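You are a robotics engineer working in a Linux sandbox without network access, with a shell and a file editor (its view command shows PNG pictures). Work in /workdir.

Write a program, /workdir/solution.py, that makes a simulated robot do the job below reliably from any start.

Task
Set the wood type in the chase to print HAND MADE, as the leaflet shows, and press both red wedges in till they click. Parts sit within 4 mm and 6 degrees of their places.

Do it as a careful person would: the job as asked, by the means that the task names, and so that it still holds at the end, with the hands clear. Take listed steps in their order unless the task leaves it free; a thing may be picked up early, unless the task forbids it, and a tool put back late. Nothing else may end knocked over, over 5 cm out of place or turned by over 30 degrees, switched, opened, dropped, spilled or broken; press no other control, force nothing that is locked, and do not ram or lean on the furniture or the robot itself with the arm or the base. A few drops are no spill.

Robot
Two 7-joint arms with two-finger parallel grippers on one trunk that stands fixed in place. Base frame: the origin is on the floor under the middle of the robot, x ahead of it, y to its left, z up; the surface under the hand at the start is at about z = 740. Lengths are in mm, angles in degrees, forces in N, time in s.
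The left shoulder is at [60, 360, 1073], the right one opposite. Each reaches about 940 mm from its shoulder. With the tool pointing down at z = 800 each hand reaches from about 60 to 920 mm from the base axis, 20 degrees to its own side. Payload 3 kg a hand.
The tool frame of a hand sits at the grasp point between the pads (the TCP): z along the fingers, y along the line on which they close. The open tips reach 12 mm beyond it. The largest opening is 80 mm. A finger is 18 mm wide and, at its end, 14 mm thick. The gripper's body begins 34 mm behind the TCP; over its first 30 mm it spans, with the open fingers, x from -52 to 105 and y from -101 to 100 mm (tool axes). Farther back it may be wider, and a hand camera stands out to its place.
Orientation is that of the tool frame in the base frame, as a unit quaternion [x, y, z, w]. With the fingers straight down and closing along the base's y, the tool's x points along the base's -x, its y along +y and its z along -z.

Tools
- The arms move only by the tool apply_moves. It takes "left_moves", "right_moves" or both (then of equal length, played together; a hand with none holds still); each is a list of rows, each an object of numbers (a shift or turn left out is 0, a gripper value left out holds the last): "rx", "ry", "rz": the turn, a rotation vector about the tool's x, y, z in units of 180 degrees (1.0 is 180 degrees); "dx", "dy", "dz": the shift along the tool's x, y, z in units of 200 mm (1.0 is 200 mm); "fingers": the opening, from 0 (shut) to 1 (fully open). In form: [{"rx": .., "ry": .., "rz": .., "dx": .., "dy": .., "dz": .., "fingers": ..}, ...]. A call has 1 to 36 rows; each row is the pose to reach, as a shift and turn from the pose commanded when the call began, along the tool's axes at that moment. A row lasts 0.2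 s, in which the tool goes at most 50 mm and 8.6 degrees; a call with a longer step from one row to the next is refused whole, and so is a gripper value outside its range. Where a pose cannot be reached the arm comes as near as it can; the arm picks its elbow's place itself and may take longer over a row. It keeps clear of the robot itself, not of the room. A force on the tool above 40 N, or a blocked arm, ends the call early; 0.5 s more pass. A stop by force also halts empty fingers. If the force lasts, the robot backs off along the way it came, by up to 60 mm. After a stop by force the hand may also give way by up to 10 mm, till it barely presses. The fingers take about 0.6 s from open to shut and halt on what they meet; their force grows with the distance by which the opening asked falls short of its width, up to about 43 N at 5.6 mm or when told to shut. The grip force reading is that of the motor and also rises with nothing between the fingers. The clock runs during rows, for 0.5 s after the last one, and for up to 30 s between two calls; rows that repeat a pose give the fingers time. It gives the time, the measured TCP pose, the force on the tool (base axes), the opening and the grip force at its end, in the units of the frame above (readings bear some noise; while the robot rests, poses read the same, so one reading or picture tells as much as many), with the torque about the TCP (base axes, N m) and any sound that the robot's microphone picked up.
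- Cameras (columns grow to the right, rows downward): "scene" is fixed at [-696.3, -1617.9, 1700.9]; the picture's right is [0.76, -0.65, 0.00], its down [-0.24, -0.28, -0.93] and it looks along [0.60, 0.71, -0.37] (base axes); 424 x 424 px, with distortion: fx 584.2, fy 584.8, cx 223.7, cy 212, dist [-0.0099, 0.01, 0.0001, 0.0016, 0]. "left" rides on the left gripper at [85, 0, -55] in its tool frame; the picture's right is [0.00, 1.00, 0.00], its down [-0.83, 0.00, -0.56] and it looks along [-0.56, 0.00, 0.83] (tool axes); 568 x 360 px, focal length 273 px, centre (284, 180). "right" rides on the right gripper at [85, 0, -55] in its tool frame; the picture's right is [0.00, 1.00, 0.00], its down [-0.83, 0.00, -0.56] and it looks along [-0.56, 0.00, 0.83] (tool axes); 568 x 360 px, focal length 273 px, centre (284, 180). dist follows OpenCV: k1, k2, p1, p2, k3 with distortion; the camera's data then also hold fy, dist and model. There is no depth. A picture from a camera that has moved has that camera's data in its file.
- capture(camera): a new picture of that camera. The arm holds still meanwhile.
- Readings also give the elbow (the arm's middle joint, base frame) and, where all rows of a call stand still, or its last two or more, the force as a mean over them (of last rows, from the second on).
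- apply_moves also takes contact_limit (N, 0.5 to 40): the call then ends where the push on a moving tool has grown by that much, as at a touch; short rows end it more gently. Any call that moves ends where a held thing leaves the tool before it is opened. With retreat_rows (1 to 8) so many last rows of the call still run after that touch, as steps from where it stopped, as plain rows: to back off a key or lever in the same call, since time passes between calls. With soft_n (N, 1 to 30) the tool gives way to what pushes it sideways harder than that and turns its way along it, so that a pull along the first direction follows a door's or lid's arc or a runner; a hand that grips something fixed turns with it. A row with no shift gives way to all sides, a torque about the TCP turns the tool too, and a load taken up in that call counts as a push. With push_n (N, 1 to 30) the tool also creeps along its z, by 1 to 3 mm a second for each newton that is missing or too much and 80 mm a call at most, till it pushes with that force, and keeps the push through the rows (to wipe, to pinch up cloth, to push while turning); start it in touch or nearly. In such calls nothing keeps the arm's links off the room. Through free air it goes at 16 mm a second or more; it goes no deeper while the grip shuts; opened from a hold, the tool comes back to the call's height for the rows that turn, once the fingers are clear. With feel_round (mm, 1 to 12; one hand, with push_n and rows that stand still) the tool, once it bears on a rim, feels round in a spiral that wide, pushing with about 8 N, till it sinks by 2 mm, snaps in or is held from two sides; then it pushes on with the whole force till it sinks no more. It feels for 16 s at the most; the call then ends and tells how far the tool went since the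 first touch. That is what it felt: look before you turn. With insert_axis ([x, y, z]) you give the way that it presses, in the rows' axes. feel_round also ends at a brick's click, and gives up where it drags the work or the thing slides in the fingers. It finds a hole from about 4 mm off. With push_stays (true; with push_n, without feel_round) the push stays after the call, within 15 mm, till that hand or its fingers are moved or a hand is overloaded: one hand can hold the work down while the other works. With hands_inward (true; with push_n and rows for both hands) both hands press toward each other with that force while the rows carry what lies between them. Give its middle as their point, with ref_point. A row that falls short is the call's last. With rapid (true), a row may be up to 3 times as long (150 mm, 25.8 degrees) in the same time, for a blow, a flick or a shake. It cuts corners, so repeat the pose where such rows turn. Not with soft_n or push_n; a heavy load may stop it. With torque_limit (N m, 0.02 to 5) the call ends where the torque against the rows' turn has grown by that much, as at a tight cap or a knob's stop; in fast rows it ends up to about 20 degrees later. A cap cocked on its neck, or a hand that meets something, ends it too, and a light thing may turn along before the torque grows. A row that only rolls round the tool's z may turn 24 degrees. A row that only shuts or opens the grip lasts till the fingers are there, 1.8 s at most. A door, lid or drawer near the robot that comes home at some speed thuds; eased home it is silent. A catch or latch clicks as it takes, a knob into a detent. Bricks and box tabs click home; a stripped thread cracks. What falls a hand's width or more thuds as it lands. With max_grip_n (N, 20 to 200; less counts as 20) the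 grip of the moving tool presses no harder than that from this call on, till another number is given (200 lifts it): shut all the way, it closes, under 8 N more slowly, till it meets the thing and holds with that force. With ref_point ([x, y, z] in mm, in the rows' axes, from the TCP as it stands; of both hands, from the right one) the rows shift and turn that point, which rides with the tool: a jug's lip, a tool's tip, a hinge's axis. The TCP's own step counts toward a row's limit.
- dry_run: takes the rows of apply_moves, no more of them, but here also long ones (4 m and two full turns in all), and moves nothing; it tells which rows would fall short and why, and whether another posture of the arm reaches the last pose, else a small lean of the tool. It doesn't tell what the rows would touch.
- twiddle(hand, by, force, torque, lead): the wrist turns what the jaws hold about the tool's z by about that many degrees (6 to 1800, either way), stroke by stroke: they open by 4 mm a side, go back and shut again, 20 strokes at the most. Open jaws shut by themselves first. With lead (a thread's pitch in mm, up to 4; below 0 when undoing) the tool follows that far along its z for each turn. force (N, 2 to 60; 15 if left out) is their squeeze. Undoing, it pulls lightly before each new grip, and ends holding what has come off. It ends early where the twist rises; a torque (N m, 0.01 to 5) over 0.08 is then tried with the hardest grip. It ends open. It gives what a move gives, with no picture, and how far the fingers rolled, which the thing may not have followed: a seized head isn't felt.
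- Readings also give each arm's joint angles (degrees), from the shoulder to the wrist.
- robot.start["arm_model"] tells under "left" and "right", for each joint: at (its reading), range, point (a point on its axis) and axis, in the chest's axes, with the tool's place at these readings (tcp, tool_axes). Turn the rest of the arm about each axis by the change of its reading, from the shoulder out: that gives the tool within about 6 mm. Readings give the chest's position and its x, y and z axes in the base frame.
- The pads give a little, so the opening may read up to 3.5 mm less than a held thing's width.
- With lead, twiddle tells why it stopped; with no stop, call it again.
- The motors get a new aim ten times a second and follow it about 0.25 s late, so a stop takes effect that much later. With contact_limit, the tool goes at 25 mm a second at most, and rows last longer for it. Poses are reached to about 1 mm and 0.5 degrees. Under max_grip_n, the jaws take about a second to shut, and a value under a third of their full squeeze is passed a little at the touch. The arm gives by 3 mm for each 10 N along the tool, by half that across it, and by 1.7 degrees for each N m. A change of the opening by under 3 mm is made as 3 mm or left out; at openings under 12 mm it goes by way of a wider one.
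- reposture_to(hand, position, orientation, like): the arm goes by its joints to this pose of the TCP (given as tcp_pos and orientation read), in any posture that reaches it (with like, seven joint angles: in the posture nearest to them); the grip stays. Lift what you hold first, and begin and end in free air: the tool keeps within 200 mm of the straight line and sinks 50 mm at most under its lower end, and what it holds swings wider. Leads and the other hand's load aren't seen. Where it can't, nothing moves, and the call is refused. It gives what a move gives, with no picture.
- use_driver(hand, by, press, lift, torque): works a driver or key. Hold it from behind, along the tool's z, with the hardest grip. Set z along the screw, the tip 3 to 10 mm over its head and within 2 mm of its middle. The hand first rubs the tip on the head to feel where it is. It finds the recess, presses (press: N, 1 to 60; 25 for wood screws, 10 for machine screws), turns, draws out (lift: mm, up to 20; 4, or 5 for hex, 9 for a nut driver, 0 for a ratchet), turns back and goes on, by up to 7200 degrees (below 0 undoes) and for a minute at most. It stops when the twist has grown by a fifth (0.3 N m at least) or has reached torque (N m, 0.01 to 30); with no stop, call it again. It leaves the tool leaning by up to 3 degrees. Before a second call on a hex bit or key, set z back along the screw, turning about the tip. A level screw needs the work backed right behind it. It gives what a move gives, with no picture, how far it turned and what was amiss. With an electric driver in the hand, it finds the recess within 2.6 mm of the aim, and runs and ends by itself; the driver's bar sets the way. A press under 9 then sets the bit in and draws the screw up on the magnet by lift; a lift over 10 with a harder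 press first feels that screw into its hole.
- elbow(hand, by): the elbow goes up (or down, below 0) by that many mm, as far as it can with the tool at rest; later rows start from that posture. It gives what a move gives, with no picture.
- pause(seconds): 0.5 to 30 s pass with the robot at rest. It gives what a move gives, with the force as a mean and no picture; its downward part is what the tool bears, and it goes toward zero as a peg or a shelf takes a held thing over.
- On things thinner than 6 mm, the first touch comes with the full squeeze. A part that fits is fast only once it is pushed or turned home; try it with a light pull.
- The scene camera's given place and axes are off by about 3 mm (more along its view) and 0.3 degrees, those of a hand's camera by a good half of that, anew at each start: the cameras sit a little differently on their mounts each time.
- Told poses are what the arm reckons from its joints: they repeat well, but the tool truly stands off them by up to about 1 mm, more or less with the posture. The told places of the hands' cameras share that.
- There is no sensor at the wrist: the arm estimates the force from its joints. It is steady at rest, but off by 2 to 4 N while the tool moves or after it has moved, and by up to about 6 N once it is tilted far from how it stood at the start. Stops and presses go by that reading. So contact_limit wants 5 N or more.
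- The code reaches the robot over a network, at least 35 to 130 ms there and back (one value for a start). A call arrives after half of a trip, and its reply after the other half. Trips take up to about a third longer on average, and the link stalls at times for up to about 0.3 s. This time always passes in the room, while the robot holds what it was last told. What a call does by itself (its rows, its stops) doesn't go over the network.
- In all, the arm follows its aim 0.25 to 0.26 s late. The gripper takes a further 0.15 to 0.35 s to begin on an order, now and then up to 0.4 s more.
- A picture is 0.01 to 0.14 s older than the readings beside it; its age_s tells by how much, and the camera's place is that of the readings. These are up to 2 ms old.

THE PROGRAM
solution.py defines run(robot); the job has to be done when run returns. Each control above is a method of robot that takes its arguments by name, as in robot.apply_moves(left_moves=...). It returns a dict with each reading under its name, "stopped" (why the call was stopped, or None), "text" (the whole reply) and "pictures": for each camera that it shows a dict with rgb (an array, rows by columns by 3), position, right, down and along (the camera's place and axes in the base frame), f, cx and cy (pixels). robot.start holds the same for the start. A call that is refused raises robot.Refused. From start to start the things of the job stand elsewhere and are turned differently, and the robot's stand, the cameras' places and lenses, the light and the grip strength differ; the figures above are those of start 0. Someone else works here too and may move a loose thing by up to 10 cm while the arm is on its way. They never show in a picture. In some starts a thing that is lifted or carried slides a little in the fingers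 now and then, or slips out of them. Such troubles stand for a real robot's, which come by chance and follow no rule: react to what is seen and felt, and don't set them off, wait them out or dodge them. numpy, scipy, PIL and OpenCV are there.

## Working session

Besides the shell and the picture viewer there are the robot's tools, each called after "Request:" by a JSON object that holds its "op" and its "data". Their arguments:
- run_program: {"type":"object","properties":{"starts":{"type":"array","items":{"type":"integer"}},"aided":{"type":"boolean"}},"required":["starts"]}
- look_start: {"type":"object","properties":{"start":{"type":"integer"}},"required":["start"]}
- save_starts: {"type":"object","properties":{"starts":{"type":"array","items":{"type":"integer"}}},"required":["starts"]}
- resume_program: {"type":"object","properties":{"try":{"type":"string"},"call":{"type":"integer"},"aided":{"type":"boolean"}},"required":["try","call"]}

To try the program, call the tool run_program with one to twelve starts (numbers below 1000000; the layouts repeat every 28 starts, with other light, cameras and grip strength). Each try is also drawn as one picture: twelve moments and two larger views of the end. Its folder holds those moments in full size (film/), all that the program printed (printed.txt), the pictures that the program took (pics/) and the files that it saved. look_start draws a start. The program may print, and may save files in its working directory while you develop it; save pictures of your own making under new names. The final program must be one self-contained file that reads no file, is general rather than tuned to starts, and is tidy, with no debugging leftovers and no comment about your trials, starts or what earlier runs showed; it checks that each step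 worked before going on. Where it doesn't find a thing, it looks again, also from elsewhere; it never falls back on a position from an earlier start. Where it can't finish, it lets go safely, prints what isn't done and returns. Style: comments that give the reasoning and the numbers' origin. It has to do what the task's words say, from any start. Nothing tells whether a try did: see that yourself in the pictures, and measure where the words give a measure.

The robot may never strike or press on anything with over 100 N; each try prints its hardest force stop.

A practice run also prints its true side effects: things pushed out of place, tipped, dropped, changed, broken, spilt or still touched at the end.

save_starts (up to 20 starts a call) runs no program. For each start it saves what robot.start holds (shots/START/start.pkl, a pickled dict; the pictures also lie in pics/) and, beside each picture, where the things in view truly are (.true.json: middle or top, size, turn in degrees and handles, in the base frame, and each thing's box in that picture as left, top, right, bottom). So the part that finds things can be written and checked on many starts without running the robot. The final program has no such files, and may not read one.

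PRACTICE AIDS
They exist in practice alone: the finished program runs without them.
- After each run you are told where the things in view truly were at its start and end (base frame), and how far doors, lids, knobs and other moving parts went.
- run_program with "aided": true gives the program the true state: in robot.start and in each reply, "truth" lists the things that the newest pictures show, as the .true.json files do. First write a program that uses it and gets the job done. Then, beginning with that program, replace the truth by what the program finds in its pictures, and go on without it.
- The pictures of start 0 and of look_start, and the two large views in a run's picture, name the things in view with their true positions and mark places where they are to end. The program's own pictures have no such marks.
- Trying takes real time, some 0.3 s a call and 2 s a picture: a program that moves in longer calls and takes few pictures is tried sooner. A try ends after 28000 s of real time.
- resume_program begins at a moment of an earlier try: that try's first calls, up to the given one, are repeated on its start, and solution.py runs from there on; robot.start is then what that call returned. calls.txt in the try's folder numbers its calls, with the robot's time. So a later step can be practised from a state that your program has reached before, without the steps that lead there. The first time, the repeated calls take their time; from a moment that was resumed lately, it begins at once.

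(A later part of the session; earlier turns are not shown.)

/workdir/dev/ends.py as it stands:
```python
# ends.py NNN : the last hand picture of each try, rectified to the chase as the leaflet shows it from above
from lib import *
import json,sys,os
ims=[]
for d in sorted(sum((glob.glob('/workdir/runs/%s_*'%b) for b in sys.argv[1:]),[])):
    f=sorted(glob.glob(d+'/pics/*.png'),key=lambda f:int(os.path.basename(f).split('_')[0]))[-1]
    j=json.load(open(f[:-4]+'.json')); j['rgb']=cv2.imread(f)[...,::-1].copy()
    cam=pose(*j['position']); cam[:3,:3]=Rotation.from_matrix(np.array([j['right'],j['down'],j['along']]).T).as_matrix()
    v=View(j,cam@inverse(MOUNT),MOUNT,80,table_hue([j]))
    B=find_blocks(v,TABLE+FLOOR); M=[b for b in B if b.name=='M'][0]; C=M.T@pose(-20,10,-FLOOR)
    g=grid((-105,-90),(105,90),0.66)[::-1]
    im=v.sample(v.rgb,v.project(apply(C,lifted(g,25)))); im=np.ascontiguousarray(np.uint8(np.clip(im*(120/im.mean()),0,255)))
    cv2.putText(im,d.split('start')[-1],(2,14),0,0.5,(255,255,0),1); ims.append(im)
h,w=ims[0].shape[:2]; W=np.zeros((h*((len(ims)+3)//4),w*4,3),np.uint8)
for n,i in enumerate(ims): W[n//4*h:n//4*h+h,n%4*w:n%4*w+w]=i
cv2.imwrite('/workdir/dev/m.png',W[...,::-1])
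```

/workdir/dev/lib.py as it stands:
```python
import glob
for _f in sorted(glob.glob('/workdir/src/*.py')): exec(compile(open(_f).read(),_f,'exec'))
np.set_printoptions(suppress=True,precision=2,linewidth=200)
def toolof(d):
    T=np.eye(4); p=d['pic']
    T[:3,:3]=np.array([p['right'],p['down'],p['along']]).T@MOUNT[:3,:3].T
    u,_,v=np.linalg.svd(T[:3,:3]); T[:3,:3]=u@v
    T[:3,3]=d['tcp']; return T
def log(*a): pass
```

Request:
{"op": "run_program", "data": {"starts": [353712,213925,319663,466536,357172,611092,715810,7263,439188,516500]}}

```text
start 353712: the program ran to its end; ended at 563 s after 344 calls; force stops 0; side effects: none; picture: runs/034_start353712/film.png
truly, at the start (base frame, mm): iron chase middle [738.0, 86.0, 747.0], turned 174.0 degrees; letter h block middle [906.0, 289.0, 752.0], turned -150.0 degrees; letter a block middle [451.0, 9.0, 752.0], turned -174.0 degrees; letter n block middle [597.0, 137.0, 752.0], turned 147.0 degrees; letter d block middle [605.0, -73.0, 752.0], turned -151.0 degrees; leaf block middle [562.0, 230.0, 752.0], turned 42.0 degrees; leaf block middle [728.0, -124.0, 752.0], turned 172.0 degrees; letter m block middle [571.0, 70.0, 752.0], turned -176.0 degrees; letter a block middle [662.0, 384.0, 752.0], turned 98.0 degrees; letter d block middle [807.0, -73.0, 752.0], turned 102.0 degrees; letter e block middle [632.0, 467.0, 752.0], turned 25.0 degrees; spacing bar middle [436.0, 174.0, 749.0], turned 149.0 degrees; spacing bar middle [794.0, 377.0, 749.0], turned -101.0 degrees; side stick middle [521.0, -354.0, 749.0], turned -58.0 degrees; locking wedge middle [733.0, -284.0, 750.0], turned -150.0 degrees; locking wedge middle [737.0, -43.0, 750.0], turned 83.0 degrees
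truly, at the end (base frame, mm): iron chase middle [738.0, 85.0, 747.0], turned 174.0 degrees; letter h block middle [686.0, 44.0, 757.0], turned 174.0 degrees; letter a block middle [714.0, 41.0, 757.0], turned 174.0 degrees; letter n block middle [742.0, 38.0, 757.0], turned 174.0 degrees; letter d block middle [770.0, 35.0, 757.0], turned 174.0 degrees; leaf block middle [692.0, 100.0, 757.0], turned 174.0 degrees; leaf block middle [798.0, 32.0, 757.0], turned 174.0 degrees; letter m block middle [720.0, 97.0, 757.0], turned 174.0 degrees; letter a block middle [748.0, 94.0, 757.0], turned 174.0 degrees; letter d block middle [776.0, 91.0, 757.0], turned 174.0 degrees; letter e block middle [803.0, 88.0, 757.0], turned 174.0 degrees; spacing bar middle [751.0, 123.0, 754.0], turned 174.0 degrees; spacing bar middle [745.0, 66.0, 754.0], turned 174.0 degrees; side stick middle [667.0, 92.0, 754.0], turned -96.0 degrees; locking wedge middle [713.0, 144.0, 756.0], turned 174.0 degrees; locking wedge middle [792.0, 136.0, 756.0], turned -6.0 degrees
Trouble with the stick: it has been moved
Both wedges have clicked. All is in place.

start 213925: the program ran to its end; ended at 500 s after 312 calls; force stops 0; side effects: none; picture: runs/034_start213925/film.png
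truly, at the start (base frame, mm): iron chase middle [438.0, 176.0, 747.0], turned -178.0 degrees; letter h block middle [684.0, 153.0, 752.0], turned -4.0 degrees; letter a block middle [763.0, -20.0, 752.0], turned 162.0 degrees; letter n block middle [417.0, 309.0, 752.0], turned -17.0 degrees; letter d block middle [535.0, -55.0, 752.0], turned -77.0 degrees; leaf block middle [486.0, 406.0, 752.0], turned -178.0 degrees; leaf block middle [564.0, -129.0, 752.0], turned -73.0 degrees; letter m block middle [690.0, -8.0, 752.0], turned -167.0 degrees; letter a block middle [641.0, 308.0, 752.0], turned 14.0 degrees; letter d block middle [370.0, -126.0, 752.0], turned -105.0 degrees; letter e block middle [791.0, 146.0, 752.0], turned -14.0 degrees; spacing bar middle [690.0, 396.0, 749.0], turned 163.0 degrees; spacing bar middle [754.0, 287.0, 749.0], turned 172.0 degrees; side stick middle [737.0, -197.0, 749.0], turned 66.0 degrees; locking wedge middle [652.0, 67.0, 750.0], turned -17.0 degrees; locking wedge middle [575.0, 80.0, 750.0], turned -58.0 degrees
truly, at the end (base frame, mm): iron chase middle [437.0, 174.0, 747.0], turned -178.0 degrees; letter h block middle [392.0, 127.0, 757.0], turned 2.0 degrees; letter a block middle [446.0, 185.0, 757.0], turned -178.0 degrees; letter n block middle [448.0, 129.0, 757.0], turned 2.0 degrees; letter d block middle [476.0, 130.0, 757.0], turned -178.0 degrees; leaf block middle [504.0, 131.0, 757.0], turned -178.0 degrees; leaf block middle [390.0, 183.0, 757.0], turned -178.0 degrees; letter m block middle [418.0, 184.0, 757.0], turned -178.0 degrees; letter a block middle [420.0, 128.0, 757.0], turned -178.0 degrees; letter d block middle [474.0, 186.0, 757.0], turned -178.0 degrees; letter e block middle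 [502.0, 187.0, 757.0], turned -178.0 degrees; spacing bar middle [445.0, 213.0, 754.0], turned 2.0 degrees; spacing bar middle [447.0, 157.0, 754.0], turned -178.0 degrees; side stick middle [367.0, 171.0, 754.0], turned 92.0 degrees; locking wedge middle [405.0, 230.0, 756.0], turned 2.0 degrees; locking wedge middle [484.0, 233.0, 756.0], turned 2.0 degrees
Trouble with the wedge: the fingers closed to 0.0 mm
Both wedges have clicked. All is in place.

start 319663: the program ran to its end; ended at 499 s after 314 calls; force stops 0; side effects: none; picture: runs/034_start319663/film.png
truly, at the start (base frame, mm): iron chase middle [646.0, 51.0, 747.0], turned -91.0 degrees; letter h block middle [791.0, 408.0, 752.0], turned -179.0 degrees; letter a block middle [447.0, -54.0, 752.0], turned 174.0 degrees; letter n block middle [809.0, 175.0, 752.0], turned -9.0 degrees; letter d block middle [585.0, -171.0, 752.0], turned 172.0 degrees; leaf block middle [585.0, 207.0, 752.0], turned 8.0 degrees; leaf block middle [408.0, -214.0, 752.0], turned -113.0 degrees; letter m block middle [763.0, 20.0, 752.0], turned 5.0 degrees; letter a block middle [779.0, 109.0, 752.0], turned -146.0 degrees; letter d block middle [673.0, -218.0, 752.0], turned 60.0 degrees; letter e block middle [489.0, 24.0, 752.0], turned -62.0 degrees; spacing bar middle [680.0, 317.0, 749.0], turned 169.0 degrees; spacing bar middle [647.0, 464.0, 749.0], turned 71.0 degrees; side stick middle [674.0, -116.0, 749.0], turned -131.0 degrees; locking wedge middle [788.0, -56.0, 750.0], turned 46.0 degrees; locking wedge middle [539.0, -319.0, 750.0], turned -43.0 degrees
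truly, at the end (base frame, mm): iron chase middle [646.0, 51.0, 747.0], turned -91.0 degrees; letter h block middle [691.0, 5.0, 757.0], turned 89.0 degrees; letter a block middle [636.0, 61.0, 757.0], turned -91.0 degrees; letter n block middle [692.0, 61.0, 757.0], turned -91.0 degrees; letter d block middle [692.0, 89.0, 757.0], turned -91.0 degrees; leaf block middle [692.0, 117.0, 757.0], turned -91.0 degrees; leaf block middle [635.0, 5.0, 757.0], turned -91.0 degrees; letter m block middle [635.0, 33.0, 757.0], turned -91.0 degrees; letter a block middle [692.0, 33.0, 757.0], turned -91.0 degrees; letter d block middle [636.0, 89.0, 757.0], turned -91.0 degrees; letter e block middle [636.0, 117.0, 757.0], turned -91.0 degrees; spacing bar middle [664.0, 61.0, 754.0], turned 89.0 degrees; spacing bar middle [608.0, 62.0, 754.0], turned 89.0 degrees; side stick middle [645.0, -19.0, 754.0], turned 179.0 degrees; locking wedge middle [590.0, 101.0, 756.0], turned 89.0 degrees; locking wedge middle [589.0, 21.0, 756.0], turned -90.0 degrees
Both wedges have clicked. All is in place.

start 466536: the program ran to its end; ended at 490 s after 329 calls; force stops 0; side effects: none; picture: runs/034_start466536/film.png
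truly, at the start (base frame, mm): iron chase middle [589.0, -19.0, 747.0], turned -94.0 degrees; letter h block middle [372.0, 278.0, 752.0], turned 81.0 degrees; letter a block middle [421.0, -34.0, 752.0], turned -63.0 degrees; letter n block middle [658.0, 213.0, 752.0], turned 98.0 degrees; letter d block middle [771.0, -185.0, 752.0], turned 94.0 degrees; leaf block middle [713.0, 91.0, 752.0], turned 170.0 degrees; leaf block middle [432.0, -203.0, 752.0], turned -156.0 degrees; letter m block middle [713.0, -302.0, 752.0], turned 81.0 degrees; letter a block middle [544.0, 154.0, 752.0], turned 155.0 degrees; letter d block middle [771.0, 27.0, 752.0], turned 156.0 degrees; letter e block middle [735.0, 228.0, 752.0], turned -137.0 degrees; spacing bar middle [492.0, 423.0, 749.0], turned -17.0 degrees; spacing bar middle [624.0, 343.0, 749.0], turned 16.0 degrees; side stick middle [631.0, -209.0, 749.0], turned -171.0 degrees; locking wedge middle [780.0, -248.0, 750.0], turned -60.0 degrees; locking wedge middle [489.0, -235.0, 750.0], turned -162.0 degrees
truly, at the end (base frame, mm): iron chase middle [589.0, -20.0, 747.0], turned -94.0 degrees; letter h block middle [632.0, -70.0, 757.0], turned 86.0 degrees; letter a block middle [633.0, -42.0, 757.0], turned -94.0 degrees; letter n block middle [635.0, -14.0, 757.0], turned 86.0 degrees; letter d block middle [581.0, 17.0, 757.0], turned -94.0 degrees; leaf block middle [639.0, 42.0, 757.0], turned -94.0 degrees; leaf block middle [576.0, -67.0, 757.0], turned -94.0 degrees; letter m block middle [577.0, -39.0, 757.0], turned -94.0 degrees; letter a block middle [579.0, -11.0, 757.0], turned -94.0 degrees; letter d block middle [637.0, 14.0, 757.0], turned -94.0 degrees; letter e block middle [583.0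, 45.0, 757.0], turned -94.0 degrees; spacing bar middle [551.0, -9.0, 754.0], turned -93.0 degrees; spacing bar middle [607.0, -12.0, 754.0], turned -94.0 degrees; side stick middle [584.0, -91.0, 754.0], turned 176.0 degrees; locking wedge middle [530.0, -47.0, 756.0], turned -93.0 degrees; locking wedge middle [535.0, 33.0, 756.0], turned -95.0 degrees
Trouble with the stick: stopped in row 4 (right hand): the force on the tool changed by as much as was asked; the commanded pose now lies on the row's line, as far along as the tool got
Both wedges have clicked. All is in place.

start 357172: the program ran to its end; ended at 522 s after 318 calls; force stops 0; side effects: none; picture: runs/034_start357172/film.png
truly, at the start (base frame, mm): iron chase middle [511.0, 44.0, 747.0], turned 139.0 degrees; letter h block middle [616.0, 293.0, 752.0], turned 53.0 degrees; letter a block middle [808.0, -178.0, 752.0], turned -2.0 degrees; letter n block middle [729.0, 258.0, 752.0], turned -165.0 degrees; letter d block middle [825.0, -44.0, 752.0], turned 159.0 degrees; leaf block middle [785.0, 390.0, 752.0], turned 29.0 degrees; leaf block middle [730.0, -55.0, 752.0], turned -92.0 degrees; letter m block middle [764.0, -380.0, 752.0], turned -93.0 degrees; letter a block middle [589.0, 390.0, 752.0], turned 158.0 degrees; letter d block middle [698.0, -111.0, 752.0], turned -37.0 degrees; letter e block middle [791.0, 245.0, 752.0], turned 167.0 degrees; spacing bar middle [871.0, 305.0, 749.0], turned -8.0 degrees; spacing bar middle [768.0, 34.0, 749.0], turned -15.0 degrees; side stick middle [850.0, -295.0, 749.0], turned -93.0 degrees; locking wedge middle [720.0, -241.0, 750.0], turned 128.0 degrees; locking wedge middle [697.0, -331.0, 750.0],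 turned 179.0 degrees
truly, at the end (base frame, mm): iron chase middle [511.0, 45.0, 747.0], turned 139.0 degrees; letter h block middle [445.0, 41.0, 757.0], turned -41.0 degrees; letter a block middle [523.0, 47.0, 757.0], turned 139.0 degrees; letter n block middle [487.0, 4.0, 757.0], turned 139.0 degrees; letter d block middle [544.0, 28.0, 757.0], turned 139.0 degrees; leaf block middle [481.0, 84.0, 757.0], turned 139.0 degrees; leaf block middle [529.0, -32.0, 757.0], turned 139.0 degrees; letter m block middle [502.0, 65.0, 757.0], turned 139.0 degrees; letter a block middle [466.0, 23.0, 757.0], turned 139.0 degrees; letter d block middle [508.0, -14.0, 757.0], turned 139.0 degrees; letter e block middle [566.0, 10.0, 757.0], turned 139.0 degrees; spacing bar middle [543.0, 67.0, 754.0], turned 139.0 degrees; spacing bar middle [505.0, 25.0, 754.0], turned -41.0 degrees; side stick middle [457.0, 91.0, 754.0], turned 49.0 degrees; locking wedge middle [585.0, 55.0, 756.0], turned -41.0 degrees; locking wedge middle [525.0, 108.0, 756.0], turned -41.0 degrees
Trouble with the leaf: it has been moved
Both wedges have clicked. All is in place.

start 611092: the program ran to its end; ended at 573 s after 349 calls; force stops 0; side effects: none; picture: runs/034_start611092/film.png
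truly, at the start (base frame, mm): iron chase middle [540.0, 25.0, 747.0], turned 167.0 degrees; letter h block middle [735.0, 71.0, 752.0], turned -52.0 degrees; letter a block middle [610.0, -348.0, 752.0], turned 170.0 degrees; letter n block middle [462.0, 304.0, 752.0], turned -28.0 degrees; letter d block middle [816.0, -141.0, 752.0], turned 91.0 degrees; leaf block middle [628.0, 432.0, 752.0], turned -99.0 degrees; leaf block middle [889.0, -215.0, 752.0], turned 49.0 degrees; letter m block middle [603.0, -128.0, 752.0], turned 140.0 degrees; letter a block middle [689.0, 141.0, 752.0], turned -148.0 degrees; letter d block middle [535.0, -234.0, 752.0], turned 81.0 degrees; letter e block middle [502.0, 224.0, 752.0], turned 100.0 degrees; spacing bar middle [778.0, 290.0, 749.0], turned -101.0 degrees; spacing bar middle [747.0, -43.0, 749.0], turned -4.0 degrees; side stick middle [697.0, -198.0, 749.0], turned -80.0 degrees; locking wedge middle [804.0, 21.0, 750.0], turned -134.0 degrees; locking wedge middle [517.0, -146.0, 750.0], turned -22.0 degrees
truly, at the end (base frame, mm): iron chase middle [539.0, 24.0, 747.0], turned 168.0 degrees; letter h block middle [483.0, -11.0, 757.0], turned 168.0 degrees; letter a block middle [550.0, 32.0, 757.0], turned 168.0 degrees; letter n block middle [538.0, -23.0, 757.0], turned 168.0 degrees; letter d block middle [565.0, -29.0, 757.0], turned 168.0 degrees; leaf block middle [593.0, -35.0, 757.0], turned 168.0 degrees; leaf block middle [495.0, 44.0, 757.0], turned 168.0 degrees; letter m block middle [523.0, 38.0, 757.0], turned 168.0 degrees; letter a block middle [511.0, -17.0, 757.0], turned 168.0 degrees; letter d block middle [577.0, 26.0, 757.0], turned 168.0 degrees; letter e block middle [605.0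, 20.0, 757.0], turned 168.0 degrees; spacing bar middle [557.0, 60.0, 754.0], turned 167.0 degrees; spacing bar middle [544.0, 5.0, 754.0], turned -12.0 degrees; side stick middle [470.0, 39.0, 754.0], turned -102.0 degrees; locking wedge middle [521.0, 86.0, 756.0], turned 168.0 degrees; locking wedge middle [599.0, 69.0, 756.0], turned -13.0 degrees
Trouble with the leaf: stopped in row 14 (left hand): the held thing left the tool; the commanded pose is now the measured one
Both wedges have clicked. All is in place.

start 715810: the program ran to its end; ended at 565 s after 349 calls; force stops 0; side effects: none; picture: runs/034_start715810/film.png
truly, at the start (base frame, mm): iron chase middle [692.0, 48.0, 747.0], turned -89.0 degrees; letter h block middle [617.0, 224.0, 752.0], turned -74.0 degrees; letter a block middle [832.0, -135.0, 752.0], turned -20.0 degrees; letter n block middle [945.0, 345.0, 752.0], turned -67.0 degrees; letter d block middle [711.0, -333.0, 752.0], turned -139.0 degrees; leaf block middle [651.0, 295.0, 752.0], turned -123.0 degrees; leaf block middle [823.0, 156.0, 752.0], turned -78.0 degrees; letter m block middle [712.0, -132.0, 752.0], turned -57.0 degrees; letter a block middle [528.0, 352.0, 752.0], turned -164.0 degrees; letter d block middle [639.0, -110.0, 752.0], turned -75.0 degrees; letter e block middle [455.0, 64.0, 752.0], turned -29.0 degrees; spacing bar middle [474.0, 261.0, 749.0], turned -18.0 degrees; spacing bar middle [817.0, 256.0, 749.0], turned -58.0 degrees; side stick middle [857.0, 21.0, 749.0], turned -126.0 degrees; locking wedge middle [561.0, -218.0, 750.0], turned 52.0 degrees; locking wedge middle [770.0, -203.0, 750.0], turned 158.0 degrees
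truly, at the end (base frame, mm): iron chase middle [691.0, 45.0, 747.0], turned -88.0 degrees; letter h block middle [738.0, -1.0, 757.0], turned -88.0 degrees; letter a block middle [737.0, 27.0, 757.0], turned -88.0 degrees; letter n block middle [736.0, 55.0, 757.0], turned -88.0 degrees; letter d block middle [679.0, 81.0, 757.0], turned -88.0 degrees; leaf block middle [682.0, -3.0, 757.0], turned -88.0 degrees; leaf block middle [734.0, 111.0, 757.0], turned -88.0 degrees; letter m block middle [681.0, 25.0, 757.0], turned -88.0 degrees; letter a block middle [680.0, 53.0, 757.0], turned -88.0 degrees; letter d block middle [735.0, 83.0, 757.0], turned -88.0 degrees; letter e block middle [678.0, 109.0, 757.0], turned -88.0 degrees; spacing bar middle [652.0, 53.0, 754.0], turned -88.0 degrees; spacing bar middle [708.0, 54.0, 754.0], turned -88.0 degrees; side stick middle [693.0, -26.0, 754.0], turned -178.0 degrees; locking wedge middle [635.0, 12.0, 756.0], turned 93.0 degrees; locking wedge middle [632.0, 92.0, 756.0], turned 92.0 degrees
Trouble with the leaf: stopped in row 4 (left hand): the held thing left the tool; the commanded pose is now the measured one
Both wedges have clicked. All is in place.

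start 7263: the program ran to its end; ended at 492 s after 314 calls; force stops 0; side effects: none; picture: runs/034_start7263/film.png
truly, at the start (base frame, mm): iron chase middle [440.0, 62.0, 747.0], turned 88.0 degrees; letter h block middle [742.0, 125.0, 752.0], turned 28.0 degrees; letter a block middle [830.0, -283.0, 752.0], turned -79.0 degrees; letter n block middle [703.0, 10.0, 752.0], turned -148.0 degrees; letter d block middle [676.0, -171.0, 752.0], turned -173.0 degrees; leaf block middle [633.0, 399.0, 752.0], turned 107.0 degrees; leaf block middle [787.0, -51.0, 752.0], turned 139.0 degrees; letter m block middle [631.0, -347.0, 752.0], turned 25.0 degrees; letter a block middle [568.0, 353.0, 752.0], turned 178.0 degrees; letter d block middle [482.0, -147.0, 752.0], turned 20.0 degrees; letter e block middle [522.0, 205.0, 752.0], turned 41.0 degrees; spacing bar middle [718.0, 235.0, 749.0], turned 116.0 degrees; spacing bar middle [445.0, 439.0, 749.0], turned -33.0 degrees; side stick middle [617.0, 51.0, 749.0], turned -98.0 degrees; locking wedge middle [731.0, -102.0, 750.0], turned -14.0 degrees; locking wedge middle [481.0, -211.0, 750.0], turned 154.0 degrees
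truly, at the end (base frame, mm): iron chase middle [440.0, 63.0, 747.0], turned 88.0 degrees; letter h block middle [396.0, 112.0, 757.0], turned 88.0 degrees; letter a block middle [451.0, 55.0, 757.0], turned 88.0 degrees; letter n block middle [394.0, 56.0, 757.0], turned -92.0 degrees; letter d block middle [450.0, 27.0, 757.0], turned 88.0 degrees; leaf block middle [453.0, 111.0, 757.0], turned 88.0 degrees; leaf block middle [392.0, 0.0, 757.0], turned 88.0 degrees; letter m block middle [452.0, 83.0, 757.0], turned 88.0 degrees; letter a block middle [395.0, 84.0, 757.0], turned 88.0 degrees; letter d block middle [393.0, 28.0, 757.0], turned 88.0 degrees; letter e block middle [449.0, -1.0, 757.0], turned 88.0 degrees; spacing bar middle [422.0, 56.0, 754.0], turned 88.0 degrees; spacing bar middle [479.0, 53.0, 754.0], turned -92.0 degrees; side stick middle [442.0, 134.0, 754.0], turned -2.0 degrees; locking wedge middle [498.0, 93.0, 756.0], turned 88.0 degrees; locking wedge middle [495.0, 13.0, 756.0], turned 88.0 degrees
Trouble with the leaf: stopped in row 2 (left hand): the held thing left the tool; the commanded pose is now the measured one
Both wedges have clicked. All is in place.

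start 439188: the program ran to its end; ended at 588 s after 360 calls; force stops 0; side effects: none; picture: runs/034_start439188/film.png
truly, at the start (base frame, mm): iron chase middle [633.0, -50.0, 747.0], turned -90.0 degrees; letter h block middle [802.0, 99.0, 752.0], turned 73.0 degrees; letter a block middle [769.0, -89.0, 752.0], turned 88.0 degrees; letter n block middle [605.0, 112.0, 752.0], turned -50.0 degrees; letter d block middle [834.0, -446.0, 752.0], turned -34.0 degrees; leaf block middle [835.0, 164.0, 752.0], turned -113.0 degrees; leaf block middle [891.0, -306.0, 752.0], turned -169.0 degrees; letter m block middle [616.0, -419.0, 752.0], turned -28.0 degrees; letter a block middle [515.0, 279.0, 752.0], turned -127.0 degrees; letter d block middle [839.0, 2.0, 752.0], turned 76.0 degrees; letter e block middle [766.0, 40.0, 752.0], turned -177.0 degrees; spacing bar middle [672.0, 228.0, 749.0], turned 21.0 degrees; spacing bar middle [763.0, 381.0, 749.0], turned -46.0 degrees; side stick middle [556.0, -249.0, 749.0], turned 142.0 degrees; locking wedge middle [655.0, -209.0, 750.0], turned 157.0 degrees; locking wedge middle [806.0, -198.0, 750.0], turned 109.0 degrees
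truly, at the end (base frame, mm): iron chase middle [633.0, -50.0, 747.0], turned -90.0 degrees; letter h block middle [679.0, -98.0, 757.0], turned 90.0 degrees; letter a block middle [623.0, -42.0, 757.0], turned -90.0 degrees; letter n block middle [679.0, -42.0, 757.0], turned -90.0 degrees; letter d block middle [679.0, -14.0, 757.0], turned -90.0 degrees; leaf block middle [623.0, -98.0, 757.0], turned -90.0 degrees; leaf block middle [680.0, 14.0, 757.0], turned -90.0 degrees; letter m block middle [623.0, -70.0, 757.0], turned -90.0 degrees; letter a block middle [679.0, -70.0, 757.0], turned -90.0 degrees; letter d block middle [623.0, -14.0, 757.0], turned -90.0 degrees; letter e block middle [624.0, 14.0, 757.0], turned -90.0 degrees; spacing bar middle [651.0, -42.0, 754.0], turned -90.0 degrees; spacing bar middle [595.0, -41.0, 754.0], turned -91.0 degrees; side stick middle [633.0, -121.0, 754.0], turned 179.0 degrees; locking wedge middle [577.0, -1.0, 756.0], turned 89.0 degrees; locking wedge middle [576.0, -81.0, 756.0], turned 90.0 degrees
Trouble with the H: it has been moved
Both wedges have clicked. All is in place.

start 516500: the program ran to its end; ended at 596 s after 371 calls; force stops 0; side effects: none; picture: runs/034_start516500/film.png
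truly, at the start (base frame, mm): iron chase middle [550.0, -68.0, 747.0], turned 65.0 degrees; letter h block middle [607.0, 170.0, 752.0], turned 47.0 degrees; letter a block middle [482.0, -295.0, 752.0], turned 174.0 degrees; letter n block middle [682.0, 169.0, 752.0], turned 173.0 degrees; letter d block middle [665.0, -327.0, 752.0], turned 177.0 degrees; leaf block middle [744.0, 168.0, 752.0], turned -21.0 degrees; leaf block middle [598.0, -259.0, 752.0], turned 178.0 degrees; letter m block middle [706.0, -151.0, 752.0], turned -122.0 degrees; letter a block middle [917.0, 185.0, 752.0], turned 85.0 degrees; letter d block middle [768.0, -377.0, 752.0], turned -153.0 degrees; letter e block middle [525.0, 147.0, 752.0], turned 76.0 degrees; spacing bar middle [776.0, 25.0, 749.0], turned 51.0 degrees; spacing bar middle [813.0, 277.0, 749.0], turned 167.0 degrees; side stick middle [630.0, -429.0, 749.0], turned -172.0 degrees; locking wedge middle [849.0, -317.0, 750.0], turned 8.0 degrees; locking wedge middle [777.0, -132.0, 750.0], turned 2.0 degrees
truly, at the end (base frame, mm): iron chase middle [549.0, -67.0, 747.0], turned 65.0 degrees; letter h block middle [528.0, -5.0, 757.0], turned 65.0 degrees; letter a block middle [516.0, -30.0, 757.0], turned 65.0 degrees; letter n block middle [504.0, -55.0, 757.0], turned 64.0 degrees; letter d block middle [492.0, -81.0, 757.0], turned 65.0 degrees; leaf block middle [579.0, -29.0, 757.0], turned 65.0 degrees; leaf block middle [480.0, -106.0, 757.0], turned 65.0 degrees; letter m block middle [567.0, -54.0, 757.0], turned 65.0 degrees; letter a block middle [555.0, -79.0, 757.0], turned 65.0 degrees; letter d block middle [543.0, -105.0, 757.0], turned 64.0 degrees; letter e block middle [531.0,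 -130.0, 757.0], turned 64.0 degrees; spacing bar middle [529.0, -67.0, 754.0], turned 65.0 degrees; spacing bar middle [580.0, -92.0, 754.0], turned 65.0 degrees; side stick middle [579.0, -3.0, 754.0], turned -25.0 degrees; locking wedge middle [614.0, -64.0, 756.0], turned 65.0 degrees; locking wedge middle [579.0, -136.0, 756.0], turned 65.0 degrees
Both wedges have clicked. All is in place.
```

```bash
cd /workdir; md5sum solution.py; wc -l solution.py; cd dev; python3 ends.py 034; ls -la m.png
```

```text
bacc94c1aa28330d182f67e7fd224ddf  solution.py
1741 solution.py
-rw-r--r-- 1 agent agent 1433159 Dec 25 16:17 m.png
```

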